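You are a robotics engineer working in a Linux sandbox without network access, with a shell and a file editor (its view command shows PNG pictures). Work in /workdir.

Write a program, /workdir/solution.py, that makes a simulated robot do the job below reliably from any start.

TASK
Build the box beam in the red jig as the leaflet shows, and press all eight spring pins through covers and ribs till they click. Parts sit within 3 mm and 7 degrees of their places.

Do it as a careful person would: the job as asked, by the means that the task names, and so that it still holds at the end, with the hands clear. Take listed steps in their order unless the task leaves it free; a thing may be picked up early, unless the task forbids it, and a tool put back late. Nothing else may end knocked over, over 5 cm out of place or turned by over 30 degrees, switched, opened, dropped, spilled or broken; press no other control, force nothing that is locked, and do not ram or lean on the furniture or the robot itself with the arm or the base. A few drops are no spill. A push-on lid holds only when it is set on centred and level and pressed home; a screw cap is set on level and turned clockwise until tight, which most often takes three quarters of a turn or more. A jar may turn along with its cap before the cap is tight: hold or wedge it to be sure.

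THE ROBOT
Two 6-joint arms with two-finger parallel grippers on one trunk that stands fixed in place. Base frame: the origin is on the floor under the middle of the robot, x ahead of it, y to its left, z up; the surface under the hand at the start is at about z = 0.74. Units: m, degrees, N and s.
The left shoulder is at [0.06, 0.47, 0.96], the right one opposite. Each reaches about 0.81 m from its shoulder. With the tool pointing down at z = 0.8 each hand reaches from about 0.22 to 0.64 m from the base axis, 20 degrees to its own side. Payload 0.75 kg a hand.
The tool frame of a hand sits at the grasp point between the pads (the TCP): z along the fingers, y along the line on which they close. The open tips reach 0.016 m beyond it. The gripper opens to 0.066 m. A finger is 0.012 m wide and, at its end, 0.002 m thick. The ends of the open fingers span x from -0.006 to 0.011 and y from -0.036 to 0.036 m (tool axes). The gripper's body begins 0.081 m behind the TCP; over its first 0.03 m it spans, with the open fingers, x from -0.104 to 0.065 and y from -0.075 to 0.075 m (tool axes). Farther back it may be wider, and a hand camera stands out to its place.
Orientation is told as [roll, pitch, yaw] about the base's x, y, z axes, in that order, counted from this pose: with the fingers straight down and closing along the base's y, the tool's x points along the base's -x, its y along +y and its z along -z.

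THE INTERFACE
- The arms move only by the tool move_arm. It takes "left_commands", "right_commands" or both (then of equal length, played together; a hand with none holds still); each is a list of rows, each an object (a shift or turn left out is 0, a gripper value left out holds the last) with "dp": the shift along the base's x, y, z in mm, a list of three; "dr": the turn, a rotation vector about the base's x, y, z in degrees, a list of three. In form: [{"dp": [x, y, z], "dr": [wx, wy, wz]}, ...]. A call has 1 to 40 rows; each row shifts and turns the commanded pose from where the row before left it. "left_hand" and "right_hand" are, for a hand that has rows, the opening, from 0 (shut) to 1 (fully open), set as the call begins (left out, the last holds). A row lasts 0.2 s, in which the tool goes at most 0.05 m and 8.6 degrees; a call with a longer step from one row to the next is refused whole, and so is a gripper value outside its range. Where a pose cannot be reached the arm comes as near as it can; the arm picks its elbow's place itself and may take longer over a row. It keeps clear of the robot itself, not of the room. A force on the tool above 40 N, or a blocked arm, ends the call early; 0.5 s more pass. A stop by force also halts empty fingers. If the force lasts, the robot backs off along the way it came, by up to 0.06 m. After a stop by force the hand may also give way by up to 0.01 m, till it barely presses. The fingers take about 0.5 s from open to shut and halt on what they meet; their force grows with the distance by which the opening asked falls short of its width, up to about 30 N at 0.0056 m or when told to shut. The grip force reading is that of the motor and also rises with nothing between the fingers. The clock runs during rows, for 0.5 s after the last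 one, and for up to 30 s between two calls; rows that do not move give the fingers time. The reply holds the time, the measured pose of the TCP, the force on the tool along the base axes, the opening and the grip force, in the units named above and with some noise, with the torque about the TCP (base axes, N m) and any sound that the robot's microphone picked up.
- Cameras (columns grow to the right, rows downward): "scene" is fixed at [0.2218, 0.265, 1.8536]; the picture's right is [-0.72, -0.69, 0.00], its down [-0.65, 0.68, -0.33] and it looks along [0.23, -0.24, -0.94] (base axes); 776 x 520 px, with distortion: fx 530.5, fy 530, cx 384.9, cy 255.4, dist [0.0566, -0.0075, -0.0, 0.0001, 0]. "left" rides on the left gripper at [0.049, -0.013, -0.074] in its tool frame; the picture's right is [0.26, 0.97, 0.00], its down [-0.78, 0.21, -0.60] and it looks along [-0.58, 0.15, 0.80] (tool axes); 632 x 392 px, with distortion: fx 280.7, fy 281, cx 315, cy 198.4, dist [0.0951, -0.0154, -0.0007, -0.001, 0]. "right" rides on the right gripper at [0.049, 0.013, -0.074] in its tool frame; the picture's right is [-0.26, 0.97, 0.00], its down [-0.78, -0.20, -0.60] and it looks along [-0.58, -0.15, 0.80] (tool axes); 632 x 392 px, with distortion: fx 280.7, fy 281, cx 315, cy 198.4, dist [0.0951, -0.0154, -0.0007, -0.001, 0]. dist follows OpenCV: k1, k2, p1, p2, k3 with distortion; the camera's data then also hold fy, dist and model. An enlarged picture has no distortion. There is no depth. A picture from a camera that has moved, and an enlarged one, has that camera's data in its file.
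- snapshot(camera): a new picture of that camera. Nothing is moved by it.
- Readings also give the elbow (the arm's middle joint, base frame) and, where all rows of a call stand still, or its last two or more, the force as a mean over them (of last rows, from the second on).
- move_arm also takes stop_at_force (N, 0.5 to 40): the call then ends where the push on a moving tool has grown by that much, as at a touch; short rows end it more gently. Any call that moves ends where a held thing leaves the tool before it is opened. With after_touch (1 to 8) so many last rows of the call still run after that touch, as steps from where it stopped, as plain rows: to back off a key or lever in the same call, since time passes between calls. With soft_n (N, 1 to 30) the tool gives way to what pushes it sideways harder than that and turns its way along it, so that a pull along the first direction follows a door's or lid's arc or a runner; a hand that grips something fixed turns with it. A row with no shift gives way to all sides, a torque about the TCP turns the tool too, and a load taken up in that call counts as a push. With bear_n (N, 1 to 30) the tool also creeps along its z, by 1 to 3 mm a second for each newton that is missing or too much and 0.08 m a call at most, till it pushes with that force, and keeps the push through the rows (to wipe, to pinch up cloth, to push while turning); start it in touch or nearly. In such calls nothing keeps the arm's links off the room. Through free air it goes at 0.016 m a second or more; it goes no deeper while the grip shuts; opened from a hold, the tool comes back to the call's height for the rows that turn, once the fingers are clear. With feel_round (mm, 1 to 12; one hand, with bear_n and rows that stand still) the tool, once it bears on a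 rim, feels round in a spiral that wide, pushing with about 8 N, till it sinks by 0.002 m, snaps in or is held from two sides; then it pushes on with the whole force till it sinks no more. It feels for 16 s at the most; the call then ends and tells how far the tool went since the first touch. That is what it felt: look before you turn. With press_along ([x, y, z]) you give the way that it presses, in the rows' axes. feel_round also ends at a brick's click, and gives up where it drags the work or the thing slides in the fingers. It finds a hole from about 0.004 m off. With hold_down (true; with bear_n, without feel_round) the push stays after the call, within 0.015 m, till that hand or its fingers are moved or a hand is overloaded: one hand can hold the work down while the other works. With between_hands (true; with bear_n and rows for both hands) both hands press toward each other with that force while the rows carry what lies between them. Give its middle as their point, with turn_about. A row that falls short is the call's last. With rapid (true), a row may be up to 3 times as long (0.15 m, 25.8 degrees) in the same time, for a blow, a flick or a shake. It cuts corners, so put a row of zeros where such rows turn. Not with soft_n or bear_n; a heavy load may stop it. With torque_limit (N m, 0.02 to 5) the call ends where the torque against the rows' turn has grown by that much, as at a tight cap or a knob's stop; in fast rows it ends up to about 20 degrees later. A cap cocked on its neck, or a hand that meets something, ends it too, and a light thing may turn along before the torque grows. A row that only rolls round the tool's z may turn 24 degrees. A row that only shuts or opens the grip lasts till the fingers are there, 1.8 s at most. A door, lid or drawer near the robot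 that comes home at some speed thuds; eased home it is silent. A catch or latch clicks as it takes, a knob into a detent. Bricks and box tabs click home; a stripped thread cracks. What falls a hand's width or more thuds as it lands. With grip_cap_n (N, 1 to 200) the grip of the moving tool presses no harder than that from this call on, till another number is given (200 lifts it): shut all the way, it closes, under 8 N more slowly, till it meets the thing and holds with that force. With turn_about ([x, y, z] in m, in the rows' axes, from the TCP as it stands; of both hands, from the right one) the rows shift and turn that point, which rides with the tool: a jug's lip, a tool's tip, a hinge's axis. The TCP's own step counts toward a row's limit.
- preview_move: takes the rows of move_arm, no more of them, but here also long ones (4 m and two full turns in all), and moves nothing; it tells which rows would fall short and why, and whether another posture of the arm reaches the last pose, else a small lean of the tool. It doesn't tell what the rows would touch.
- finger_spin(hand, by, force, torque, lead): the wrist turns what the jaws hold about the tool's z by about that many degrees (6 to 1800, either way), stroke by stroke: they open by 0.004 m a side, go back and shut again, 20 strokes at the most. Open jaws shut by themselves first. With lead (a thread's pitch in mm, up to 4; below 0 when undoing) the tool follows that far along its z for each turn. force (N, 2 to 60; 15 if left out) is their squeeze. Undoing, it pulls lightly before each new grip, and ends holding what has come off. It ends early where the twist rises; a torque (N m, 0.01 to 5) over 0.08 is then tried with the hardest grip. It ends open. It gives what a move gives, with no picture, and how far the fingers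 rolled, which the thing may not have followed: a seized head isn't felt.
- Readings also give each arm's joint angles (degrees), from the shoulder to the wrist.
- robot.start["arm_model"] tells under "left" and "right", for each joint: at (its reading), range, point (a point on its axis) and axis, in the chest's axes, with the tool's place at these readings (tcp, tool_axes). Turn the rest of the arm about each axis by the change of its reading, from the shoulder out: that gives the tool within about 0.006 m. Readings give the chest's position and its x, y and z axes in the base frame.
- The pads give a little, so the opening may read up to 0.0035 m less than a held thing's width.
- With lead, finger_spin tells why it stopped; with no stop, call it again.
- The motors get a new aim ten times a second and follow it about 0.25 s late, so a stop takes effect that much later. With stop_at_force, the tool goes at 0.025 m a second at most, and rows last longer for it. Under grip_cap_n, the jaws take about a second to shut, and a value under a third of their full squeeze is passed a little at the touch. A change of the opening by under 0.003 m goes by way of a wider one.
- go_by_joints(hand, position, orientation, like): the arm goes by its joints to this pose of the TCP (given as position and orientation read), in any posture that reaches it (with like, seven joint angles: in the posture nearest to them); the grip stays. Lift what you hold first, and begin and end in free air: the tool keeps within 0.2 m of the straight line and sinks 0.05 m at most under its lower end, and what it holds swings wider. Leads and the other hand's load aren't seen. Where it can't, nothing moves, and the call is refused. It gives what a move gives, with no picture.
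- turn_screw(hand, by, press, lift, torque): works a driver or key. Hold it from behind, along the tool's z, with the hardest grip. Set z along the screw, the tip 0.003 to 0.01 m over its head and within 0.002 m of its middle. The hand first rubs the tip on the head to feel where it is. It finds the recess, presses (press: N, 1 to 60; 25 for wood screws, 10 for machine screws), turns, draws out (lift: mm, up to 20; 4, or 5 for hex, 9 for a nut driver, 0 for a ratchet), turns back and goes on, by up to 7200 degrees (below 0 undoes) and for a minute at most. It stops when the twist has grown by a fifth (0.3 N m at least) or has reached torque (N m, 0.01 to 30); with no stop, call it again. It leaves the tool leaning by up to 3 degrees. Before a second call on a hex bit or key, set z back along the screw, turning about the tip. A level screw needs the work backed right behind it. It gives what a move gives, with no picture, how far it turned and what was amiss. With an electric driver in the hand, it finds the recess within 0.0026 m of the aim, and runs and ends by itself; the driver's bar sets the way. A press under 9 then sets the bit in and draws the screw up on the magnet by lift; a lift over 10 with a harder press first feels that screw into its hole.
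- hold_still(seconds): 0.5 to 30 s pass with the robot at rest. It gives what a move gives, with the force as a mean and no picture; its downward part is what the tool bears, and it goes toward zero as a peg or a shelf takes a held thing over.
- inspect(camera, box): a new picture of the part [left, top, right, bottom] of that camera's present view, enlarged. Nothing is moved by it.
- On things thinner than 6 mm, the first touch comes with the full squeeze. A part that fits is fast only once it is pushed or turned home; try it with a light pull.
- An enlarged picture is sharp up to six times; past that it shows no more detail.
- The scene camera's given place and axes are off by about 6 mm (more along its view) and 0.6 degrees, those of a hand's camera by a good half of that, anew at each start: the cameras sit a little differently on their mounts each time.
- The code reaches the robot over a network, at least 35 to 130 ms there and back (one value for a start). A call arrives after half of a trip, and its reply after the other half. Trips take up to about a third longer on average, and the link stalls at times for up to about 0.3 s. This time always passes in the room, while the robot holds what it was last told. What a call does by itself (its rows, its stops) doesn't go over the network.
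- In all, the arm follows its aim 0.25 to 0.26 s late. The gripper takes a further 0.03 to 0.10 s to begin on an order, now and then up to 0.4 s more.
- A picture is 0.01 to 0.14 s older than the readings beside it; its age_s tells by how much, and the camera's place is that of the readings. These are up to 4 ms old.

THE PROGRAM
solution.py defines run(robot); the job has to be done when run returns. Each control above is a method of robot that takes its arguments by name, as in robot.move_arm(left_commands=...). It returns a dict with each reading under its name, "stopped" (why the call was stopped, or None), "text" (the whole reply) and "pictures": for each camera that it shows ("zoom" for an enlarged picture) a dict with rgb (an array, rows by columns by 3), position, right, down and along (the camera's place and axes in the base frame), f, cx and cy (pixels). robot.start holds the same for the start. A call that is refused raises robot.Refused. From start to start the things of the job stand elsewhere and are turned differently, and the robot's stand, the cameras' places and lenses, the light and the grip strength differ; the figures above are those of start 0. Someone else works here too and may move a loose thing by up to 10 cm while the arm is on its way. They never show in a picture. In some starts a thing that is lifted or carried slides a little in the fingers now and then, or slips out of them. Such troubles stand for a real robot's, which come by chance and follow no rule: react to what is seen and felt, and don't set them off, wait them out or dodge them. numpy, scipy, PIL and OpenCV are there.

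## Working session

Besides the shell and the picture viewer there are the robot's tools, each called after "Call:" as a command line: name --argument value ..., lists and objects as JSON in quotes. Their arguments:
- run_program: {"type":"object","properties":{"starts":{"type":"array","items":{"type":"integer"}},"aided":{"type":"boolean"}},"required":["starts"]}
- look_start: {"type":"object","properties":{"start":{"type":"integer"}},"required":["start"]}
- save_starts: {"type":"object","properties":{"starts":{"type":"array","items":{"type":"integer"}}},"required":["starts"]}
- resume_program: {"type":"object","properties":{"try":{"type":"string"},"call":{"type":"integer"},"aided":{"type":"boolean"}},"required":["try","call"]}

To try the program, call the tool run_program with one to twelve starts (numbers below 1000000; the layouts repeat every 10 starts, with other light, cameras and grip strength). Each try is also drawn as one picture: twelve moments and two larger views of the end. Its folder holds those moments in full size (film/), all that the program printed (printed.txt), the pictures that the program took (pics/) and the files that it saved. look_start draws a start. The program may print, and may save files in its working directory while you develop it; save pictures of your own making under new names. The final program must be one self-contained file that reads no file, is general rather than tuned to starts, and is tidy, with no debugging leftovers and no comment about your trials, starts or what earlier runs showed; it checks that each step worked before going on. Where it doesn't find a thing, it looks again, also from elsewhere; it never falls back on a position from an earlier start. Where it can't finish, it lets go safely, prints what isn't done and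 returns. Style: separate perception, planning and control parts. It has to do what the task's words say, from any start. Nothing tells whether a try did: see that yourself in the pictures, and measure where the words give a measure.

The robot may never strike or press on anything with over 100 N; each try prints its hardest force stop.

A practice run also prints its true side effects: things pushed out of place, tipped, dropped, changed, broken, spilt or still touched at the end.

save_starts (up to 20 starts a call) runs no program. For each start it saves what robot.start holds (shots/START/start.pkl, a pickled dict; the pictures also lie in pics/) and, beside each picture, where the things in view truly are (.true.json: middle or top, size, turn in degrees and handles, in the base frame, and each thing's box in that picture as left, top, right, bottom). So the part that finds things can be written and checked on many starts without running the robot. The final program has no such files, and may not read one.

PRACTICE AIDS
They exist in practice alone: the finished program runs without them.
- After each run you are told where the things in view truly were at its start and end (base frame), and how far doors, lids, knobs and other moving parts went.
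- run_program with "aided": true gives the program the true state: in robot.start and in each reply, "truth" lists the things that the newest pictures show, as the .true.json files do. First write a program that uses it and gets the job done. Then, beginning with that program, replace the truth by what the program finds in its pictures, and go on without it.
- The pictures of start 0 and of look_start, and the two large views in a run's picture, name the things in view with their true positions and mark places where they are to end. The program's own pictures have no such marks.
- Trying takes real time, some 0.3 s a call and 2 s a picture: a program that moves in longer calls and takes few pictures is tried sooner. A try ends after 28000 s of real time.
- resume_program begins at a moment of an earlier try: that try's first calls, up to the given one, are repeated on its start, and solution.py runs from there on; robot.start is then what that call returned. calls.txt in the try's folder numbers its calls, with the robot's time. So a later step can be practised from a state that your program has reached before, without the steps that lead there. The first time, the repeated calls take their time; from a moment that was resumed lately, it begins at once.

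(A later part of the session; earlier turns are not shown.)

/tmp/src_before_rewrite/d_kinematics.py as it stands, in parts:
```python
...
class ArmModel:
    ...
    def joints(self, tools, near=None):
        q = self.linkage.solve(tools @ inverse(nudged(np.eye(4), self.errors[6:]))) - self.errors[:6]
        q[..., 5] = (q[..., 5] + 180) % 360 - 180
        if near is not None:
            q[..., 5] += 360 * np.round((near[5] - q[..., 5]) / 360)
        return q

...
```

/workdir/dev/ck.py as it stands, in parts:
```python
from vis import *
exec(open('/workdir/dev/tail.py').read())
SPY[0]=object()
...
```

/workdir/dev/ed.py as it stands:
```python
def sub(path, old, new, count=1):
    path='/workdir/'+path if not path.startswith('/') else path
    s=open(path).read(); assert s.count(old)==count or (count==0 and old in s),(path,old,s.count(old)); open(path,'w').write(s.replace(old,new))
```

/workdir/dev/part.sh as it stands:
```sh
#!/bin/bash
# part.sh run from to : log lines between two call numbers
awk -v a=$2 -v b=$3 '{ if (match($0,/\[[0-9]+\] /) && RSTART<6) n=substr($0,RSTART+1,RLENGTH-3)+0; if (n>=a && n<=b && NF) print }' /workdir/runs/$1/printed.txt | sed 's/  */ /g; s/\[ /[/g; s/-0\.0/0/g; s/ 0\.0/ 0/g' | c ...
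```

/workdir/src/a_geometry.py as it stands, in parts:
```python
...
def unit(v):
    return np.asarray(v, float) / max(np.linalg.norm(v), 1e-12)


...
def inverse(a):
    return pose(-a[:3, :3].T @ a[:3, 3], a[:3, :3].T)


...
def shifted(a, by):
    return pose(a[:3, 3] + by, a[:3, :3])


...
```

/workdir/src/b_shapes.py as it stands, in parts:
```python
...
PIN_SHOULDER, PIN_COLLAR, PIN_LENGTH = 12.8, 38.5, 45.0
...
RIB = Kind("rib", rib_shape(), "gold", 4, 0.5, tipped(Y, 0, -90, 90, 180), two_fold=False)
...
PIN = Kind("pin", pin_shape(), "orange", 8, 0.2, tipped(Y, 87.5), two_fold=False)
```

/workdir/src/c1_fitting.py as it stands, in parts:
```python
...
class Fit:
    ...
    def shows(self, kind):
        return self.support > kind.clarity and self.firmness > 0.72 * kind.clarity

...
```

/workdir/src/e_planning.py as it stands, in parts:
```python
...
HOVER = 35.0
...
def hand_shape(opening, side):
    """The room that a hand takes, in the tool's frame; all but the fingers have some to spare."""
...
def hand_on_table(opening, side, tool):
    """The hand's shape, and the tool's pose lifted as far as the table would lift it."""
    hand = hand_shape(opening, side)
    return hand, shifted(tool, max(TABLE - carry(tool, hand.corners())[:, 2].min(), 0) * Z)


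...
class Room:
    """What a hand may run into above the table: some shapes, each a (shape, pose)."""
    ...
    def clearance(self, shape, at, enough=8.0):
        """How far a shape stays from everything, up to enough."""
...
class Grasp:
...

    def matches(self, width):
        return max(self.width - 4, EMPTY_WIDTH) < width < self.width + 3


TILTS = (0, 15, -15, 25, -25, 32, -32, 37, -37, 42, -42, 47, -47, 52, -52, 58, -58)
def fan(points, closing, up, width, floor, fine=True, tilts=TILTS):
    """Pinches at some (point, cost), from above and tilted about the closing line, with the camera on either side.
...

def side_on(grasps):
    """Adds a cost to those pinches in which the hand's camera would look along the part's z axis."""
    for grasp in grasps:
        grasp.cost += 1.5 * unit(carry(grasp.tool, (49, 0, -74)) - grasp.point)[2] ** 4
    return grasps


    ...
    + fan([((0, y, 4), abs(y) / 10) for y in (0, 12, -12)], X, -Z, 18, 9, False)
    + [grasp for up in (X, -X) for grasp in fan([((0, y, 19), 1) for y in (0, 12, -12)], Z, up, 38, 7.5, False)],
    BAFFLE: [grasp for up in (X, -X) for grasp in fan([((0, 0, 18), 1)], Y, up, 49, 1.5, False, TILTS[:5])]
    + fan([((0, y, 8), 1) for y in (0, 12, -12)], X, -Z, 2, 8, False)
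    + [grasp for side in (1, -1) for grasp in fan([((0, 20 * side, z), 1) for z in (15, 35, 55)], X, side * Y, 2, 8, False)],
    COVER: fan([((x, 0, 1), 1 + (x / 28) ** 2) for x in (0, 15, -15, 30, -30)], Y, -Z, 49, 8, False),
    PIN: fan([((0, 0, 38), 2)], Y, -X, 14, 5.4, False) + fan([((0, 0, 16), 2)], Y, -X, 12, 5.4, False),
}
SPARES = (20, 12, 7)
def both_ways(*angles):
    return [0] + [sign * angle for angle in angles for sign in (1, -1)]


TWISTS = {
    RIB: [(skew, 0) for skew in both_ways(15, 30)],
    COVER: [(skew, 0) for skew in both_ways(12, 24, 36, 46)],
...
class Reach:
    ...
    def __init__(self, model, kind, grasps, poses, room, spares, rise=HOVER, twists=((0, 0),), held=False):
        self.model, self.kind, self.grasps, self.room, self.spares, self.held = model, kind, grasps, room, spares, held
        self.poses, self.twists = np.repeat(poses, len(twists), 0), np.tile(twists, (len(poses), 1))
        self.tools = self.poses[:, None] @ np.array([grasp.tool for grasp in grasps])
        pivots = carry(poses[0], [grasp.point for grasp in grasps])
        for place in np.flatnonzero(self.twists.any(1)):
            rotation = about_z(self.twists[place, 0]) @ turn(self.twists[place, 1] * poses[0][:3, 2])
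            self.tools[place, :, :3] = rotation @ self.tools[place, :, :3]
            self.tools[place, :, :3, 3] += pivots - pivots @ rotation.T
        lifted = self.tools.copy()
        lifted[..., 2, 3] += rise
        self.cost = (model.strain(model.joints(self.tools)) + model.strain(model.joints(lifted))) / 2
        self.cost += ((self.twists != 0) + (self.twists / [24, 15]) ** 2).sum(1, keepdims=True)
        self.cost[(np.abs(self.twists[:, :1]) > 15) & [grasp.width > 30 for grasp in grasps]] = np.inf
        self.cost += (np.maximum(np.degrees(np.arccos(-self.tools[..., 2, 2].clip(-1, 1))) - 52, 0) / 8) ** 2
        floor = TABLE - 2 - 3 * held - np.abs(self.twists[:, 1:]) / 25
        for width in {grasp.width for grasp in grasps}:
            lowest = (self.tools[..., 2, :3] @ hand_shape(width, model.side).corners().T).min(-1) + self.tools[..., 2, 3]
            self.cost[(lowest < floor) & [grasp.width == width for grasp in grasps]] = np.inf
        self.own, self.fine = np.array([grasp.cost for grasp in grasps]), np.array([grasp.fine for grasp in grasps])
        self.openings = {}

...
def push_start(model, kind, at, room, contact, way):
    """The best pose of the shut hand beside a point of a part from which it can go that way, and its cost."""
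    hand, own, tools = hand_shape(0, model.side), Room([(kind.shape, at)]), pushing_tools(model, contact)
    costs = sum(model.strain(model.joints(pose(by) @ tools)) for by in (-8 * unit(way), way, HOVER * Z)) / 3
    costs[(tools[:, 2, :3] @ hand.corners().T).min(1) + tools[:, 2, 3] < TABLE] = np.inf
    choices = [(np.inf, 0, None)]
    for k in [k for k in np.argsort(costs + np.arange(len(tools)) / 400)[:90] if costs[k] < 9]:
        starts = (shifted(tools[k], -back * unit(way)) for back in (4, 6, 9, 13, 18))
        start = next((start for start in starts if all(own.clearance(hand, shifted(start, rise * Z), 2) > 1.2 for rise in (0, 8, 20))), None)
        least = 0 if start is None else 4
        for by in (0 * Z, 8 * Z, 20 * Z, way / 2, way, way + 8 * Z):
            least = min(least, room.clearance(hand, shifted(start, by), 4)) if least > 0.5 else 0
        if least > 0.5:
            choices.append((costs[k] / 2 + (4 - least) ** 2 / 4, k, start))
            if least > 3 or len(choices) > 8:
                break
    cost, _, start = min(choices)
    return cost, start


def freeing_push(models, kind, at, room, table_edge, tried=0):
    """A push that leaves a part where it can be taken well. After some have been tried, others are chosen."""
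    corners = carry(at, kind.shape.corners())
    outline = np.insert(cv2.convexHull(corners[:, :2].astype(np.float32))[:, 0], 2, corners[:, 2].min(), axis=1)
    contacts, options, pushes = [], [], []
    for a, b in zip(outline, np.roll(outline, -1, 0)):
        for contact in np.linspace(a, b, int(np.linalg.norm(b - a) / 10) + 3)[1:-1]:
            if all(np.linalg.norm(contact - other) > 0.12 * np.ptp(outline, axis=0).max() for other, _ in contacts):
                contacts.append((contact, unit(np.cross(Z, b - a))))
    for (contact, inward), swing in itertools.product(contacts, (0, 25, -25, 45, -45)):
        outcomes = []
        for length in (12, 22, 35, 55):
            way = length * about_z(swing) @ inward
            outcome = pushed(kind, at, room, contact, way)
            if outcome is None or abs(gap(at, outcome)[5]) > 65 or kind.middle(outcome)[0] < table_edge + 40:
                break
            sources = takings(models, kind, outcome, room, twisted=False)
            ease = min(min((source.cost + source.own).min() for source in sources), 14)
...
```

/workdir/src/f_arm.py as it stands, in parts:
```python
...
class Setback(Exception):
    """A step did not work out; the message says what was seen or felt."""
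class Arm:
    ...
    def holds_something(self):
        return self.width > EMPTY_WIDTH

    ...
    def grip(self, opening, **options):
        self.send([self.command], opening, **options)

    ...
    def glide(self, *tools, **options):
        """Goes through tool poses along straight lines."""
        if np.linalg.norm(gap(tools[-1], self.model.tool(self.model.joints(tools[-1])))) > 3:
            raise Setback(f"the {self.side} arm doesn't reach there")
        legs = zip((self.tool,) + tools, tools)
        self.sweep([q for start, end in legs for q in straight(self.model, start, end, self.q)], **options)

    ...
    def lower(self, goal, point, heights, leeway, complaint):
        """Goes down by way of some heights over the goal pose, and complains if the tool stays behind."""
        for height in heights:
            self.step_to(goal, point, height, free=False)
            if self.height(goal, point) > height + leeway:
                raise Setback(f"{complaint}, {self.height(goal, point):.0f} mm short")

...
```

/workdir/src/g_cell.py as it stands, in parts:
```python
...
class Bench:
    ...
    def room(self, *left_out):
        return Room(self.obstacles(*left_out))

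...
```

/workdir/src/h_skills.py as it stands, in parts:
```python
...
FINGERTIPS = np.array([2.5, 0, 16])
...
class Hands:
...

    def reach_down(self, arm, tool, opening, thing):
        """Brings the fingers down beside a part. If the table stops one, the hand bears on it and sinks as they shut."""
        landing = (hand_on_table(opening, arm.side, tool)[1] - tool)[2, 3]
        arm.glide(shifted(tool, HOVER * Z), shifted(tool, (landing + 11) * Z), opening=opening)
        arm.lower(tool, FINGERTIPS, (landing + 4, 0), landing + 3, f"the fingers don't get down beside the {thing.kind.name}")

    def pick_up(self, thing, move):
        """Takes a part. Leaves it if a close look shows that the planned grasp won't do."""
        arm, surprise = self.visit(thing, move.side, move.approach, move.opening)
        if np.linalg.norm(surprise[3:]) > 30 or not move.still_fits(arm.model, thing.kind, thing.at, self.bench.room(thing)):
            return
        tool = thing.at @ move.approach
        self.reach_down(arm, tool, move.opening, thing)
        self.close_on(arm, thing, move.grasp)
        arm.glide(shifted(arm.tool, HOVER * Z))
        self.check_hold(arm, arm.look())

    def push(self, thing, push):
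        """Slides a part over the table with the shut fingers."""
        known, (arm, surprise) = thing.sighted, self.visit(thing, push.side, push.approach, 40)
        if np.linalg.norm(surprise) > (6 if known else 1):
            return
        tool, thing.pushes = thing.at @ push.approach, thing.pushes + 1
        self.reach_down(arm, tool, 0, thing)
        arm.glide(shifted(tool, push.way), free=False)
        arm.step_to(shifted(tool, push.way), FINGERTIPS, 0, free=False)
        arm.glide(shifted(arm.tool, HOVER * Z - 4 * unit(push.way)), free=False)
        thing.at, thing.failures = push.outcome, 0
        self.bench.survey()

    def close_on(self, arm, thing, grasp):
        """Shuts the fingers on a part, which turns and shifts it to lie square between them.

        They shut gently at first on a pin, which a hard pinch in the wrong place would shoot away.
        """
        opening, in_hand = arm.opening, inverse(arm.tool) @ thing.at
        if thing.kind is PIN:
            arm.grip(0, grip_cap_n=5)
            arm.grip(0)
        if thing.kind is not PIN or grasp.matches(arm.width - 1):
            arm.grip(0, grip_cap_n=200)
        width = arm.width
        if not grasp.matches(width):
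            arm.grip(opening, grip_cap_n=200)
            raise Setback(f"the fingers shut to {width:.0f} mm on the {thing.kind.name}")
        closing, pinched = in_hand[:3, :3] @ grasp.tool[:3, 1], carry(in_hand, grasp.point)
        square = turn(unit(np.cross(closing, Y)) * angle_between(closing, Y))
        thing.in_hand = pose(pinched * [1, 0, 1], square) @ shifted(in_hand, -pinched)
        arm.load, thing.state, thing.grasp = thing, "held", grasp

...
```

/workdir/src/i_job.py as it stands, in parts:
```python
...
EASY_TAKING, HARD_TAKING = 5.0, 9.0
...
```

```bash
cd /workdir; dev/part.sh 038_start23 288 345 | grep -v 'seen_pl\|glide'; head -5 runs/038_start23/printed.txt | cut -c1-400; grep -h 'BUILD IN baffle' runs/03[68]*/printed.txt
```

```text
 [289] hold #0 0.72/0.67 0.72/0.68 d [-0.3 -0.3 0.1 -0.1 0.3 0.3] TRUE[-0.2 2.6 -0.6]
 [293] hand_over 0.71/0.40 n172 d [2.0 1.2 -0.1 0 0 -0.7] TRUE[1.8 3.8 -0.7]
 [296] grip 0 -> 1.1 force 23.9
 [297] grip 18 -> 18.6 force 0
 [301] hold #0 0.72/0.49 0.73/0.50 d [0.2 0 0 0.1 0.1 0] TRUE[0.8 4.9 -0.2]
BUILD IN baffle [-128. 0. 2.] by right t52L bend 85
 [304] hold #0 0.66/0.41 0.66/0.41 d [0.2 0.1 0.1 0.1 -0.1 0.1] TRUE[4.0 1.4 -0.5]
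 [310] look_across 0.77/0.63 n367 d [-1.8 -1.0 -0.5 0 -0.1 -0.1] TRUE[1.9 1.1 0.7]
 [312] step h51 [-0.5 -1.2 51.1] rot 0.9
 [313] step h47 [-0.3 0.6 45.9] rot 1.1
 [314] hold #0 0.64/0.40 0.65/0.41 d [0.2 0 0.1 0 -0.1 -0.1] TRUE[3.6 2.0 -0.5]
 [315] step h36 [2.1 0.4 37.4] rot 0.6
 [316] step h19 [2.5 2.6 26.3] rot 0.7
 [317] press 5 at [493.2 -112.4 844.0] F [-2.6 -1.8 7.4] w 1.4
 [318] hold #1 0.52/0.29 0.61/0.43 d [-2.5 -4.0 -0.4 -2.3 1.2 -5.0] TRUE[2.3 0.1 -0.9]
!! [318] the baffle has slid in the fingers
the baffle has slid in the fingers
 [320] hold #1 0.45/0.37 0.67/0.19 d [2.4 1.0 0.3 2.6 -4.2 -1.8] TRUE[2.3 -1.8 -0.1]
!! [320] the baffle is not seen in the fingers
DISCARD baffle
 [323] step h66 [0.6 -1.5 64.7] rot 0.6
 [324] step h59 [-1.6 -2.0 56.4] rot 0.9
 [325] step h52 [-0.4 0 52.5] rot 0.8
 [326] step h45 [6.7 -0.3 48.3] rot 1.2
 [327] step h38 [3.3 -1.3 39.9] rot 1.5
 [328] step h31 [4.1 -0.3 33.7] rot 1.6
 [329] step h24 [7.3 -0.3 28.9] rot 2.4
 [330] grip 22 -> 22.1 force 0.1
SEARCH ['baffle', 'cover']
SEARCH ['cover']
lea[791 -44 873] jig[505  12 751] pin[ 537 -267  749] rac[543 292 750] baf[544 252 779] baf[543 292 779] baf[543 332 779] cha[371 102 763] rib[395 306 759] rib[645 112 759] rib[672 201 759] rib[644 325 759] cov[ 421 -281  748] cov[271 -61 748] pin[ 663 -325  746] pin[ 334 -258  746] pin[ 410 -165  746] pin[ 294 -327  746] pin[ 627 -191  746] pin[ 752 -325  746] pin[ 326 -165  746] pin[411 -81 746]
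=== checkpoint call 52 (goal 0) t=154 cpu=13
PICK channel [371. 102. 763.] by left t24H o66.0 w54 sk[0 0] cost 1.0 final True
   [57] recognise 0.69/0.57 n487 d [-0.6 0.7 -0.7 0.5 0.6 0.1] TRUE[-0.6 2.0 -1.0]
BUILD IN baffle [128.   0.   2.] by left t15L bend 61
BUILD IN baffle [0. 0. 2.] by left t32H bend 41
BUILD IN baffle [-128.    0.    2.] by right t54H bend 88
BUILD IN baffle [128.   0.   2.] by left t15L bend 69
BUILD IN baffle [0. 0. 2.] by left t15L bend 43
BUILD IN baffle [0. 0. 2.] by left t14L bend 43
BUILD IN baffle [-128.    0.    2.] by right t52H bend 51
BUILD IN baffle [-128.    0.    2.] by right t53H bend 51
BUILD IN baffle [-128.    0.    2.] by right t53H bend 51
BUILD IN baffle [128.   0.   2.] by left t25L bend 58
BUILD IN baffle [0. 0. 2.] by left t43H bend 37
BUILD IN baffle [0. 0. 2.] by left t43H bend 37
BUILD IN baffle [0. 0. 2.] by left t43H bend 37
BUILD IN baffle [-128.    0.    2.] by right t52H bend 77
BUILD IN baffle [-128.    0.    2.] by right t53H bend 77
BUILD IN baffle [-128.    0.    2.] by right t53H bend 77
BUILD IN baffle [128.   0.   2.] by left t14H bend 52
BUILD IN baffle [0. 0. 2.] by left t52H bend 38
BUILD IN baffle [-128.    0.    2.] by right t52L bend 95
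BUILD IN baffle [128.   0.   2.] by left t15L bend 64
BUILD IN baffle [0. 0. 2.] by left t25H bend 39
BUILD IN baffle [-128.    0.    2.] by right t52L bend 85
BUILD IN baffle [128.   0.   2.] by left t42H bend 45
BUILD IN baffle [0. 0. 2.] by right t52L bend 69
BUILD IN baffle [-128.    0.    2.] by right t52L bend 94
```

```bash
cd /workdir; cat /tmp/bs.py; python3 /tmp/bs.py baffle 036;  python3 /tmp/bs.py baffle 038
```

```text
import sys,re,glob
what=sys.argv[1]
for p in sorted(glob.glob('/workdir/runs/%s*/printed.txt'%sys.argv[2])):
    L=open(p).read().splitlines(); out=None
    for l in L:
        if l.startswith('BUILD IN '+what): out=p.split('/')[-2][4:]+' '+re.sub(r'\s+',' ',l[9+len(what):]).replace('by ',''); continue
        if out is None: continue
        m=re.search(r'step h(\S+) (\[.*?\])',l)
        if m: out+=' %s%s'%(m.group(1),m.group(2))
        if 'look_across' in l: out+=' X'+re.search(r' d (\[\S+ \S+)',l).group(1)+']'
        if 'press' in l: out+=' P'
        if l.startswith('!!') or 'grip' in l: print(out,l[:60] if l.startswith('!!') else ''); out=None
start11  [128. 0. 2.] left t15L bend 61 X[-0.2 1.8] 51[-0.4 -0.3 52.0] 47[0.9 0.4 48.8] 36[0.2 -0.5 36.3] 19[-0.7 -0.2 17.2] 8[-0.1 -0.1 8.4] 0[-0.4 0.2 0.8] 
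start11  [0. 0. 2.] left t32H bend 41 X[1.4 2.0] 51[0.5 1.1 50.5] 47[-1.1 0.6 46.5] 51[0.5 -0.8 51.5] 47[-0.8 1.4 45.2] 51[0.2 -0.3 49.9] 47[-0.4 0.5 45.5] 36[-0.2 -0.4 37.5] 19[-0.1 -0.5 20.2] 8[-0.1 -0.7 6.4] 0[0.2 -1.3 1.1] 
start11  [-128. 0. 2.] right t54H bend 88 X[0.3 -1.1] 51[-0.7 -0.6 50.2] 47[0.0 -0.2 46.9] 36[0.1 1.3 36.2] 19[0.2 -0.3 19.4] 8[-0.7 -0.0 7.3] 0[-0.8 -0.1 0.3] 
start16  [128. 0. 2.] left t15L bend 69 X[0.1 0.5] 51[0.3 0.1 50.6] 47[0.6 -0.1 47.1] 36[-0.0 -0.2 35.0] 19[-0.2 -0.3 18.5] 8[-0.4 -0.5 8.9] 0[-0.5 -0.1 0.5] 
start16  [0. 0. 2.] left t15L bend 43 X[-0.7 0.3] 51[-0.5 1.1 49.4] 47[-0.5 0.9 45.9] 36[1.2 -0.7 40.2] !! [236] the baffle is held up, 40 mm short
start16  [0. 0. 2.] left t14L bend 43 X[-0.8 0.4] 51[-0.0 0.3 49.8] 47[0.6 0.1 47.0] 36[0.5 -0.6 35.6] 19[-0.3 1.2 17.6] 8[-1.1 -0.4 6.5] 0[-0.4 -0.5 0.6] 
start16  [-128. 0. 2.] right t52H bend 51 X[0.7 -1.1] 51[-0.7 0.7 52.6] 47[0.4 -0.1 45.9] 36[0.2 -1.4 35.5] 19[0.9 -0.5 19.4] 8[1.5 0.3 12.5] !! [295] the baffle is held up, 12 mm short
start16  [-128. 0. 2.] right t53H bend 51 X[1.0 -1.3] 51[0.6 1.3 53.4] 47[0.4 -0.5 47.4] 36[-0.5 -1.2 33.8] 19[0.5 0.1 18.2] 8[2.2 3.5 14.3] !! [310] the baffle is held up, 14 mm short
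start16  [-128. 0. 2.] right t53H bend 51 X[0.8 -1.2] 51[0.6 0.1 50.6] 47[-1.5 0.4 45.0] 51[-0.7 -0.7 50.9] 47[-0.2 0.1 46.2] 36[1.4 1.4 37.1] 19[0.8 -0.6 19.0] 8[0.5 -0.1 8.8] 0[0.8 -0.3 1.1] 
start18  [128. 0. 2.] left t25L bend 58 X[-0.4 0.3] 51[1.2 0.5 49.7] 47[1.1 0.6 47.1] 51[-2.6 -0.5 49.5] 47[-1.3 0.4 46.7] 51[0.1 0.1 49.3] 47[-0.0 -0.6 45.6] 36[-0.8 0.7 35.3] 19[-0.2 0.2 20.3] 8[-0.6 0.6 8.1] 0[-0.3 0.4 0.6] 
start18  [0. 0. 2.] left t43H bend 37 X[2.1 -1.6] 51[-0.1 0.3 53.5] 47[-1.0 -0.1 46.5] 36[0.2 -1.1 38.8] 19[0.4 0.7 19.5] 8[0.8 -2.1 13.6] !! [326] the baffle is held up, 14 mm short
start18  [0. 0. 2.] left t43H bend 37 X[1.5 -1.9] 51[-0.9 0.5 50.9] 47[0.6 -0.0 47.8] 36[0.2 -0.7 36.1] 19[0.6 -0.6 18.3] 8[1.4 -1.3 13.4] !! [341] the baffle is held up, 13 mm short
start18  [0. 0. 2.] left t43H bend 37 X[1.3 -2.0] 51[-0.0 0.6 48.1] 47[0.2 0.2 49.2] 36[0.1 -0.7 35.2] 19[0.5 -0.3 20.8] 8[1.0 2.1 7.6] 0[0.8 2.7 0.5] 
start18  [-128. 0. 2.] right t52H bend 77 X[-2.0 -2.3] 51[0.4 -1.1 49.4] 47[0.4 -1.0 47.2] 51[-1.5 -0.2 48.8] 47[-0.7 -2.8 44.9] 51[-0.3 -0.4 50.5] 47[0.7 0.7 47.1] 36[-0.2 4.4 37.3] 19[-0.4 1.9 19.6] 8[-0.1 2.6 12.4] !! [406] the baffle is held up, 12 mm short
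start18  [-128. 0. 2.] right t53H bend 77 X[-1.7 -2.3] 51[0.5 -0.6 52.1] 47[-1.4 -0.5 43.5] 51[-0.6 0.6 49.0] 47[0.1 1.3 48.0] 51[-0.8 -0.3 49.9] 47[0.2 -0.3 47.6] 36[2.0 1.5 37.7] 19[2.0 3.0 27.8] !! [428] the baffle is held up, 28 mm short
start18  [-128. 0. 2.] right t53H bend 77 X[-2.1 -2.3] 51[-0.6 -1.2 51.7] 47[-1.1 -1.5 45.1] 51[0.3 1.6 49.3] 47[0.1 1.2 45.8] 51[0.9 -0.8 50.5] 47[-0.1 0.5 46.9] 36[-0.3 1.1 35.7] 19[-1.0 -1.1 17.6] 8[-0.8 0.3 7.6] 0[-0.3 0.9 0.8] 
start22  [128. 0. 2.] left t14H bend 52 X[-0.5 1.0] 51[-0.3 -0.1 50.5] 47[-0.3 -0.4 47.4] 36[-0.5 -0.0 35.6] 19[-0.5 0.1 18.1] 7[-0.6 -1.4 7.2] 0[-0.6 -1.7 0.7] 
start22  [0. 0. 2.] left t52H bend 38 X[0.2 2.1] 51[0.5 0.1 50.4] 47[0.0 1.3 47.2] 51[-0.6 0.6 50.5] 47[0.0 0.9 46.3] 36[0.3 -0.0 37.2] 19[-0.4 -3.0 24.4] P 7[0.7 -1.1 9.1] 0[0.8 -1.9 0.7] 
start22  [-128. 0. 2.] right t52L bend 95 X[-2.8 -2.2] 51[-0.4 -2.2 50.4] 47[-0.4 -1.6 46.2] 51[-0.8 0.2 50.6] 47[-0.4 0.6 46.2] 36[0.8 0.5 35.9] 19[0.4 -0.4 18.4] 7[0.4 -0.6 5.9] 0[0.4 -0.3 -0.0] 
start23  [128. 0. 2.] left t15L bend 64 X[-0.4 1.7] 51[-0.0 -1.0 51.2] 47[0.3 0.5 46.1] 36[-0.1 1.6 35.8] 19[-0.3 1.3 17.1] 7[-0.4 -0.0 5.8] 0[-0.0 -0.2 0.9] 
start23  [0. 0. 2.] left t25H bend 39 X[-1.6 2.4] 51[0.1 0.4 50.8] 47[0.6 -1.0 48.6] 51[-1.1 0.7 49.3] 47[-0.9 1.0 46.7] 51[0.9 0.1 49.7] 47[-0.2 -0.4 46.3] 36[-0.6 0.3 33.5] 19[-0.3 0.0 19.6] 7[-0.7 -0.7 6.6] 0[-0.9 -0.5 0.9] 
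start23  [-128. 0. 2.] right t52L bend 85 X[-1.8 -1.0] 51[-0.5 -1.2 51.1] 47[-0.3 0.6 45.9] 36[2.1 0.4 37.4] 19[2.5 2.6 26.3] P !! [318] the baffle has slid in the fingers
start27  [128. 0. 2.] left t42H bend 45 X[1.3 1.6] 51[-1.3 -0.8 51.7] 47[0.6 -0.3 47.6] 36[0.2 -0.2 36.6] 19[-0.5 1.2 16.6] 7[-1.2 -0.9 8.7] 0[-0.3 -1.2 0.8] 
start27  [0. 0. 2.] right t52L bend 69 X[0.3 -1.9] 51[-1.2 -1.1 50.2] 47[-0.5 -0.7 46.6] 36[0.6 0.2 36.0] 19[1.9 2.7 27.3] P P 7[0.0 -0.1 6.9] 0[0.2 0.6 1.3] 
start27  [-128. 0. 2.] right t52L bend 94 X[0.2 -1.9] 51[-0.3 0.6 51.3] 47[0.5 0.8 47.4] 36[-0.9 -0.4 35.1] 19[-0.1 -0.7 19.4] 7[-0.5 -0.1 6.2] 0[0.2 0.1 0.7] 
```

```bash
cd /workdir; grep -A14 "^SEARCH" runs/038_start23/printed.txt | sed -n 1,50p | sed 's/  */ /g' | cut -c1-260; ls runs/038_start23/pics | head -30
```

```text
SEARCH ['cover']
lea[791 -44 873] jig[505 12 751] pin[ 537 -267 749] rac[543 292 750] baf[544 252 779] baf[543 292 779] baf[543 332 779] cha[371 102 763] rib[395 306 759] rib[645 112 759] rib[672 201 759] rib[644 325 759] cov[ 421 -281 748] cov[271 -61 748] pin[ 663 -325 746] 
=== checkpoint call 52 (goal 0) t=154 cpu=13
PICK channel [371. 102. 763.] by left t24H o66.0 w54 sk[0 0] cost 1.0 final True
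 [57] recognise 0.69/0.57 n487 d [-0.6 0.7 -0.7 0.5 0.6 0.1] TRUE[-0.6 2.0 -1.0]
 [58] glide [-0.6 -0.4 -0.3 -0.2 0.2 -0.2]
 [59] step h4 [0.1 -0.3 3.7] rot 0.4
 [60] step h0 [-0.3 0.2 0.1] rot 0.7
 [61] grip 0 -> 54.0 force 23.9
 [62] glide [0.8 -1.4 -0.6 -0.2 -0.1 0.1]
 [63] hold #0 0.69/0.62 0.69/0.62 d [0.2 -0.3 0.4 -0.2 -0.2 0.1] TRUE[-0.4 2.1 -0.2]
BUILD IN channel [0. 0. 0.] by left t26H bend 38
 [66] hold #0 0.73/0.66 0.73/0.66 d [-0.0 0.1 0.0 0.0 -0.1 0.0] TRUE[0.8 2.6 -0.2]
 [66] seen_place 0.82/0.75 n48 d [0.2 -0.0 0.0 0.0 -0.0 -0.0]
 [67] glide [0.4 1.0 -0.3 0.1 -0.2 0.2]
--
SEARCH ['baffle', 'cover']
 [349] look_at [352. -3. 740.] from [ -6. -57. 188.]
 [349] recognise 0.15/0.12 n176 d [-6.2 -0.5 0.0 0.0 -0.1 11.6] TRUE[1.3 4.0 -16.8]
 [351] look_at [271. -61. 740.] from [ 55. -21. 189.]
 [351] recognise 0.20/0.11 n156 d [-1.1 8.6 0.2 0.0 0.0 -1.9] TRUE[6.9 7.1 -16.6]
 [354] look_at [ 400. -110. 740.] from [ 26. 51. 189.]
 [354] recognise 0.00/0.00 n0 d [0.0 0.0 0.0 0.0 0.0 0.0] TRUE[8.0 -0.6 -16.8]
 [357] look_at [ 650. -110. 740.] from [-18. -56. 209.]
 [357] recognise 0.00/0.00 n0 d [0.0 0.0 0.0 0.0 0.0 0.0] TRUE[8.0 -0.6 -16.8]
 [359] look_at [ 720. -350. 740.] from [-49. -31. 207.]
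 [359] recognise 0.00/0.00 n0 d [0.0 0.0 0.0 0.0 0.0 0.0] TRUE[8.0 -0.6 -16.8]
 [361] look_at [ 560. -520. 740.] from [ 1. -58. 190.]
 [361] recognise 0.00/0.00 n9 d [-0.0 0.0 0.0 -0.0 -0.0 -0.0] TRUE[8.0 -0.6 -16.8]
 [364] look_at [ 400. -350. 740.] from [ 47. 32. 189.]
 [364] recognise 0.00/0.00 n0 d [0.0 0.0 0.0 0.0 0.0 0.0] TRUE[8.0 -0.6 -16.8]
--
SEARCH ['baffle', 'cover']
 [396] look_at [352. -3. 740.] from [ -8. -57. 187.]
 [396] recognise 0.18/0.08 n176 d [-3.4 4.4 0.2 -0.1 -0.0 -0.6] TRUE[4.6 3.6 -16.7]
 [398] look_at [272. -60. 740.] from [ 54. -22. 190.]
 [398] recognise 0.20/0.14 n153 d [-2.8 6.9 0.2 -0.1 -0.0 -0.5] TRUE[5.2 6.1 -16.6]
 [401] look_at [ 400. -110. 740.] from [ 28. 52. 190.]
 [401] recognise 0.00/0.00 n0 d [0.0 0.0 0.0 0.0 0.0 0.0] TRUE[8.0 -0.6 -16.8]
 [404] look_at [ 650. -110. 740.] from [-18. -58. 206.]
 [404] recognise 0.00/0.00 n0 d [0.0 0.0 0.0 0.0 0.0 0.0] TRUE[8.0 -0.6 -16.8]
 [406] look_at [ 720. -350. 740.] from [-50. -32. 207.]
 [406] recognise 0.00/0.00 n0 d [0.0 0.0 0.0 0.0 0.0 0.0] TRUE[8.0 -0.6 -16.8]
 [408] look_at [ 560. -520. 740.] from [ 2. -57. 189.]
 [408] recognise 0.00/0.00 n0 d [0.0 0.0 0.0 0.0 0.0 0.0] TRUE[8.0 -0.6 -16.8]
 [411] look_at [ 400. -350. 740.] from [ 46. 33. 190.]
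 [411] recognise 0.00/0.00 n0 d [0.0 0.0 0.0 0.0 0.0 0.0] TRUE[8.0 -0.6 -16.8]
--
SEARCH ['baffle', 'cover']
 [443] look_at [352. -3. 740.] from [ -9. -56. 189.]
000_left.json
000_left.png
000_right.json
000_right.png
000_scene.json
000_scene.png
009_zoom.json
009_zoom.png
010_zoom.json
010_zoom.png
011_zoom.json
011_zoom.png
012_zoom.json
012_zoom.png
013_zoom.json
013_zoom.png
014_zoom.json
014_zoom.png
015_zoom.json
015_zoom.png
016_zoom.json
016_zoom.png
017_zoom.json
017_zoom.png
018_zoom.json
018_zoom.png
019_zoom.json
019_zoom.png
023_left.json
023_left.png
```

```bash
cd /workdir; python3 /tmp/bs.py cover 036;  python3 /tmp/bs.py cover 038; python3 /tmp/bs.py rib 038
```

```text
start11  [64. 0. 40.] left t25H bend 53 45[-0.2 -0.4 44.3] 41[-1.1 0.4 39.7] 34[-0.1 0.4 33.4] 28[1.2 0.5 29.2] 26[1.7 1.4 26.3] 18[0.1 0.9 17.3] 10[1.0 0.7 10.6] 6[-0.1 0.6 5.2] 4[2.9 0.4 5.2] 2[1.6 0.6 2.8] 
start11  [-64. 0. 40.] right t47L bend 63 45[-1.1 -0.6 43.3] 41[-1.1 -0.2 40.8] 34[0.3 0.0 33.4] 28[0.8 1.1 28.6] 26[1.1 -2.0 25.8] 18[1.1 -0.2 17.9] 10[0.7 0.1 10.2] 6[0.1 0.4 5.2] 4[2.5 -0.3 6.6] 2[2.6 -0.0 4.3] 
start16  [64. 0. 40.] left t24L bend 55 45[0.5 -0.4 44.1] 41[-1.1 0.1 39.8] 34[-0.4 -0.4 34.8] 28[-1.1 0.2 26.4] 26[0.7 3.1 25.2] 18[1.2 0.9 20.6] 10[-0.1 0.5 10.4] 6[0.7 -0.2 7.0] 4[2.1 1.3 5.4] 2[1.8 1.3 4.7] 
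start16  [-64. 0. 40.] left t42L bend 41 45[-0.0 0.2 45.5] 41[-1.0 0.4 39.5] 34[-1.2 0.5 32.5] 28[0.3 0.4 28.3] 26[0.7 -0.7 26.0] 18[0.0 -1.1 16.1] 10[-0.8 0.3 9.1] 6[-1.0 0.2 6.0] 4[1.0 0.4 3.5] 2[1.3 0.2 3.2] 
start18  [64. 0. 40.] left t47L bend 49 45[0.8 -1.1 46.0] 41[-0.2 -0.4 40.8] 34[-1.2 -0.5 32.9] 28[1.3 -1.1 27.3] 26[0.9 0.1 26.8] 18[1.3 0.3 16.0] 10[-0.9 1.3 8.7] 6[0.0 0.3 5.4] 4[1.9 1.0 5.1] 2[2.4 0.4 4.6] 
start18  [64. 0. 40.] left t42H bend 47 X[-0.1 -0.7] 45[0.0 0.6 45.1] 41[1.4 -1.1 42.6] 45[-2.3 0.1 43.7] 41[-0.9 0.4 40.6] 34[2.8 0.7 35.1] 28[1.5 1.0 28.1] 26[1.8 -0.2 26.6] 18[0.7 0.0 15.7] 10[0.2 0.2 10.0] 6[-1.5 0.3 3.8] 4[2.4 1.1 4.5] 2[2.5 0.9 4.4] 
start18  [-64. 0. 40.] right t31H bend 35 45[-0.6 -0.3 44.7] 41[0.8 -0.7 44.7] 34[-0.4 -0.8 32.6] 28[0.8 0.3 30.3] 26[1.6 -1.7 24.9] 18[1.2 0.3 20.5] 10[0.3 0.9 10.4] 6[0.3 0.2 5.9] 4[2.3 -0.4 4.2] 2[2.4 -0.4 4.4] 
start22  [64. 0. 40.] right t47L bend 43 45[0.1 0.6 44.8] 41[-0.2 0.9 42.7] 34[-0.8 0.4 32.8] 28[-0.4 -1.2 28.4] 26[-1.8 0.1 23.0] 18[-2.0 -0.3 18.5] 10[-1.8 0.7 9.5] 6[-1.8 1.0 5.8] 4[2.5 0.4 4.5] 2[2.3 0.0 5.5] 
start22  [-64. 0. 40.] right t25H bend 61 X[0.2 1.1] 45[-1.1 0.7 45.1] 41[0.2 1.1 42.3] 34[0.2 -0.1 33.1] 28[0.3 -0.8 28.1] 26[0.5 -0.9 27.1] 18[0.4 -0.4 18.6] 10[-1.1 -0.3 9.5] 6[1.5 0.3 8.1] !! [453] the cover doesn't get past the near wall, 8 mm shor
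start22  [-64. 0. 40.] right t26H bend 62 45[-0.2 -0.3 43.5] 41[0.1 -0.8 40.1] 34[1.3 -0.1 35.4] 28[0.0 -0.5 27.4] 26[-0.8 -0.9 24.7] 18[-0.0 -0.2 18.1] 10[-0.2 0.4 10.5] 6[1.6 1.1 8.0] !! [469] the cover doesn't get past the near wall, 8 mm shor
start22  [-64. 0. 40.] right t26H bend 62 X[0.6 0.5] 45[0.1 -0.5 44.6] 41[0.6 -0.3 41.4] 34[-0.3 -0.1 33.3] 28[-0.7 -0.2 27.5] 26[-1.5 -1.7 24.3] 18[-1.2 -0.6 17.5] 10[0.2 0.3 10.4] 6[-0.0 0.2 5.7] 4[3.4 0.2 5.0] 2[3.5 0.1 5.2] 
start27  [64. 0. 40.] right t47L bend 33 45[-0.3 0.4 45.7] 41[0.2 0.4 42.1] 34[0.1 0.6 33.7] 28[0.8 0.9 28.3] 26[-0.3 0.5 26.0] 18[1.4 0.1 20.2] 10[0.2 0.4 9.9] 6[0.3 0.5 6.4] 4[2.9 -0.5 4.4] 2[3.0 -0.4 4.8] 
start27  [-64. 0. 40.] right t32H bend 54 45[0.3 0.9 45.4] 41[-0.8 0.3 40.8] 34[-0.3 -0.1 33.8] 28[0.1 -0.3 27.6] 26[-1.6 -1.8 24.1] 18[-0.3 -0.7 17.4] 10[0.9 -0.5 10.7] 6[0.6 0.1 6.9] 4[3.1 -0.9 5.9] 2[2.9 -0.9 4.3] 
start22  [33. 0. 2.] left t42L bend 45 51[0.8 -0.2 51.7] 47[0.3 0.5 45.2] 36[0.2 0.7 34.9] 19[0.4 -0.3 20.0] 7[0.9 0.0 6.9] 0[0.6 -0.2 0.1] 
start22  [95. 0. 2.] left t25L bend 52 51[-0.2 -0.5 50.7] 47[-0.2 0.3 46.6] 36[0.6 0.4 35.9] 19[0.1 -0.4 19.5] 7[0.2 -0.3 6.6] 0[-0.4 0.5 0.1] 
start22  [-33. 0. 2.] right t25L bend 55 51[-0.8 0.5 51.0] 47[-0.0 -0.1 47.0] 36[0.2 -0.0 36.3] 19[-0.1 -0.8 18.8] 7[-0.4 -0.6 5.6] 0[0.1 -0.3 1.8] 
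start22  [-95. 0. 2.] right t15L bend 61 51[1.1 0.7 54.3] 47[0.5 0.5 48.3] 36[-1.3 0.1 35.1] 19[-0.6 0.1 18.2] 7[-0.5 0.2 7.8] 0[-0.3 0.0 -0.6] 
start23  [33. 0. 2.] left t25H bend 49 51[0.6 -0.2 50.6] 47[0.3 0.3 47.1] 36[0.6 2.2 34.3] 19[0.8 0.8 20.0] 7[0.5 -0.3 8.8] 0[0.9 -0.4 1.3] 
start23  [95. 0. 2.] left t17H bend 58 51[0.3 0.0 50.6] 47[-0.2 0.5 46.7] 36[-0.4 1.8 33.6] 19[0.6 -0.2 18.7] 7[0.5 -1.5 9.4] 0[0.2 -1.3 -0.4] 
start23  [-33. 0. 2.] right t32L bend 43 51[-0.9 -1.1 50.7] 47[0.2 0.6 46.7] 36[0.5 1.8 39.6] P 19[0.5 0.2 22.5] 7[-0.0 -0.3 8.1] 0[-0.1 -0.6 1.2] 
start23  [-95. 0. 2.] right t25L bend 57 51[-0.6 -0.5 50.8] 47[0.2 0.9 47.1] 36[0.4 0.5 34.6] 19[-0.6 0.0 18.1] 7[-0.7 0.3 7.4] 0[-0.5 0.6 0.5] 
start27  [33. 0. 2.] right t42L bend 47 51[-0.1 -1.4 51.4] 47[0.1 0.4 46.9] 36[0.8 0.5 38.6] 19[1.8 1.2 26.6] P 7[-0.4 0.4 9.0] 0[1.8 1.4 8.4] P P P 
start27  [95. 0. 2.] left t47L bend 25 51[-0.1 0.7 51.4] 47[0.3 -0.0 47.6] 36[-0.4 -0.1 36.9] 19[0.6 -0.5 19.8] 7[0.1 -0.4 6.8] 0[0.7 -0.5 1.2] 
start27  [-33. 0. 2.] right t25L bend 54 51[0.3 0.4 51.1] 47[-0.5 0.4 46.9] 36[-0.2 -0.8 35.5] 19[-0.3 -0.2 18.5] 7[-0.4 -0.1 5.7] 0[-0.1 0.0 0.7] 
start27  [-95. 0. 2.] right t14L bend 55 51[-0.2 -0.2 49.6] 47[0.3 0.2 47.2] 36[-0.1 0.2 36.4] 19[0.2 -0.2 19.0] 7[0.1 -0.2 6.6] 0[-0.6 -0.1 -0.2] 
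start29  [33. 0. 2.] left t42L bend 46 51[-1.4 1.4 49.6] 47[0.3 0.1 47.5] 36[0.6 -0.8 35.5] 19[0.2 1.2 16.2] 7[0.2 -0.2 7.3] 0[1.0 -0.5 0.9] 
start29  [95. 0. 2.] left t25L bend 50 51[0.2 -0.3 49.7] 47[0.4 -1.0 47.9] 51[-0.5 0.8 50.6] 47[-0.1 0.7 47.4] 36[-0.3 -0.4 36.1] 19[-0.3 -0.4 19.0] 7[-0.1 -0.6 7.0] 0[0.0 -0.6 0.6] 
start29  [-33. 0. 2.] right t42L bend 36 51[0.1 0.2 51.9] 47[-0.2 -0.5 47.1] 36[-0.1 -0.3 34.7] 19[1.3 1.2 26.0] P 7[-0.1 0.4 8.5] 0[1.3 1.2 7.9] 
```

```bash
cd /workdir; cat > /tmp/e1.py <<'EOF'
import sys; sys.path.insert(0,'/workdir/dev')
from ed import sub
E='src/e_planning.py'; H='src/h_skills.py'; G='src/g_cell.py'
sub('src/c1_fitting.py',"        return self.support > kind.clarity and self.firmness > 0.72 * kind.clarity",
    "        return self.support > 0.6 or self.support > kind.clarity and self.firmness > 0.72 * kind.clarity")
# grasps
sub(E,'''def side_on(grasps):''','''def end_on(points, closing, up, width, floor):
    """Rough pinches at some (point, cost) and at their mirror images in y, with the fingers tilted toward or away from y."""
    ahead = np.sign(np.cross(up, closing)[1])
    return [grasp for side in (1, -1) for grasp in fan([(np.multiply(point, (1, side, 1)), cost) for point, cost in points],
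                                                       closing, up, width, floor, False, side * ahead * np.array(TILTS[1::2]))]


def feasible(kind, grasps):
    """Those pinches in which the shut fingers touch nothing but what they pinch."""
    part = Room([(kind.shape, np.eye(4))])
    return [grasp for grasp in grasps if part.clearance(hand_shape(grasp.width + 3, "left"), grasp.tool, 1) > 0.5]


def side_on(grasps):''')
sub(E,'''    + [grasp for up in (X, -X) for grasp in fan([((0, y, 19), 1) for y in (0, 12, -12)], Z, up, 38, 7.5, False)],''',
'''    + [grasp for up in (X, -X) for grasp in fan([((0, y, 19), 1) for y in (0, 12, -12)], Z, up, 38, 7.5, False)]
    + feasible(RIB, end_on([((-8, -20, 11), 1)], X, Z, 2, 8))
    + feasible(RIB, fan([((3, y, z), 0.5) for y in (0, 15, -15) for z in (0.8, 37)], Z, X, 2, 8, False)),''')
sub(E,'''    PIN: fan([((0, 0, 38), 2)], Y, -X, 14, 5.4, False) + fan([((0, 0, 16), 2)], Y, -X, 12, 5.4, False),''',
'''    PIN: fan([((0, 0, 38), 2)], Y, -X, 14, 5.4, False) + fan([((0, 0, 16), 2)], Y, -X, 12, 5.4, False)
    + end_on([((0, 1.5, PIN_LENGTH / 2), 1)], Z, -X, PIN_LENGTH, 5.4),''')
sub(E,"    RIB: [(skew, 0) for skew in both_ways(15, 30)],","    RIB: [(skew, 0) for skew in both_ways(15, 30, 42, 52)],")
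sub(E,'''        self.cost[(np.abs(self.twists[:, :1]) > 15) & [grasp.width > 30 for grasp in grasps]] = np.inf
''','''        self.cost[np.abs(self.twists).max(1, keepdims=True) > [grasp.most_twist() for grasp in grasps]] = np.inf
''')
sub(E,'''    def matches(self, width):''','''    def most_twist(self):
        """How far from square the fingers may come: they turn a narrow part, but topple or miss a wide one."""
        return 60 if self.width < 16 else 15 if self.width < 30 else 0

    def matches(self, width):''')
# push start
sub(E,'''        least = 0 if start is None else 4
        for by in (0 * Z, 8 * Z, 20 * Z, way / 2, way, way + 8 * Z):
            least = min(least, room.clearance(hand, shifted(start, by), 4)) if least > 0.5 else 0
        if least > 0.5:
            choices.append((costs[k] / 2 + (4 - least) ** 2 / 4, k, start))
''','''        if start is None:
            continue
        least, strain = 4, model.strain(model.joints(np.array([shifted(start, by) for by in (-2 * Z, HOVER * Z, way + 4 * unit(way))])))
        for by in (0 * Z, 8 * Z, 20 * Z, way / 2, way, way + 8 * Z):
            least = min(least, room.clearance(hand, shifted(start, by), 4)) if least > 0.5 else 0
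        if least > 0.5 and np.isfinite(strain).all():
            choices.append((strain.mean() / 2 + (4 - least) ** 2 / 4, k, start))
''')
sub(E,"itertools.product(contacts, (0, 25, -25, 45, -45))","itertools.product(contacts, (0, 25, -25))")
# skills
sub(H,'''    def reach_down(self, arm, tool, opening, thing):
        """Brings the fingers down beside a part. If the table stops one, the hand bears on it and sinks as they shut."""
        landing = (hand_on_table(opening, arm.side, tool)[1] - tool)[2, 3]
        arm.glide(shifted(tool, HOVER * Z), shifted(tool, (landing + 11) * Z), opening=opening)
        arm.lower(tool, FINGERTIPS, (landing + 4, 0), landing + 3, f"the fingers don't get down beside the {thing.kind.name}")
''','''    def reach_down(self, arm, tool, opening, thing, width=0):
        """Brings the fingers down beside a part of some width. If the table would stop one, they close in on the way."""
        landing = (hand_on_table(opening, arm.side, tool)[1] - tool)[2, 3]
        complaint = f"the fingers don't get down beside the {thing.kind.name}"
        arm.glide(shifted(tool, HOVER * Z), shifted(tool, (landing + 11) * Z), opening=opening)
        arm.lower(tool, FINGERTIPS, (landing + 4, landing * (landing > 3)), 3 + landing * (landing <= 3), complaint)
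        if landing > 3:
            arm.grip(min(width + 7, opening))
            arm.lower(tool, FINGERTIPS, (1,), landing + 3, complaint)
''')
sub(H,'''        self.reach_down(arm, tool, move.opening, thing)
        self.close_on(arm, thing, move.grasp)
''','''        self.reach_down(arm, tool, move.opening, thing, move.grasp.width)
        self.close_on(arm, thing, move.grasp, move.taking_cost > EASY_TAKING - 2 and not move.final)
''')
sub(H,'''        thing.at, thing.failures = push.outcome, 0
''','''        thing.at, thing.failures, thing.sighted = push.outcome, 0, False
''')
sub(H,'''    def close_on(self, arm, thing, grasp):
        """Shuts the fingers on a part, which turns and shifts it to lie square between them.

        They shut gently at first on a pin, which a hard pinch in the wrong place would shoot away.
        """
        opening, in_hand = arm.opening, inverse(arm.tool) @ thing.at
        if thing.kind is PIN:
            arm.grip(0, grip_cap_n=5)
            arm.grip(0)
        if thing.kind is not PIN or grasp.matches(arm.width - 1):
            arm.grip(0, grip_cap_n=200)
        width = arm.width
        if not grasp.matches(width):
            arm.grip(opening, grip_cap_n=200)
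            raise Setback(f"the fingers shut to {width:.0f} mm on the {thing.kind.name}")
''','''    def close_on(self, arm, thing, grasp, any_hold=False):
        """Shuts the fingers on a part, which turns and shifts it to lie square between them.

        They shut gently at first on a pin, which a hard pinch in the wrong place would shoot away.
        Any hold may be kept on a part that is hard to get at: it serves to bring the part to a better place.
        """
        opening, in_hand = arm.opening, inverse(arm.tool) @ thing.at
        if thing.kind is PIN:
            arm.grip(0, grip_cap_n=5)
        if thing.kind is not PIN or grasp.matches(arm.width - 2.5):
            arm.grip(0, grip_cap_n=200)
        width = arm.width
        if not grasp.matches(width) or thing.kind is PIN and arm.grip_cap < 200:
            if any_hold and arm.holds_something():
                arm.load, thing.state, thing.in_hand, thing.grasp = thing, "held", in_hand, None
            else:
                arm.grip(opening, grip_cap_n=200)
            raise Setback(f"the fingers shut to {width:.0f} mm on the {thing.kind.name}")
''')
EOF
grep -h -B1 -A1 "grip 0 -> .* force [345]\.[0-9]$" runs/038*/printed.txt | grep 'grip 0' | sed 's/  */ /g' | awk '{printf "%s/%s ", $5,$7} END{print ""}' | fold -w 200
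```

```text
11.7/4.5 11.7/4.1 10.7/32.4 13.6/3.3 13.6/3.0 12.8/32.8 18.3/3.1 18.3/3.8 11.1/5.0 11.1/5.2 10.4/32.4 13.3/4.3 13.3/4.9 12.5/33.4 13.3/5.7 13.3/5.7 12.8/22.0 13.3/4.8 13.3/4.3 11.8/24.6 13.6/6.4 13.6/
5.2 12.5/22.8 11.9/3.3 11.9/3.8 11.2/25.1 10.2/6.1 10.1/5.9 2.9/10.4 
```

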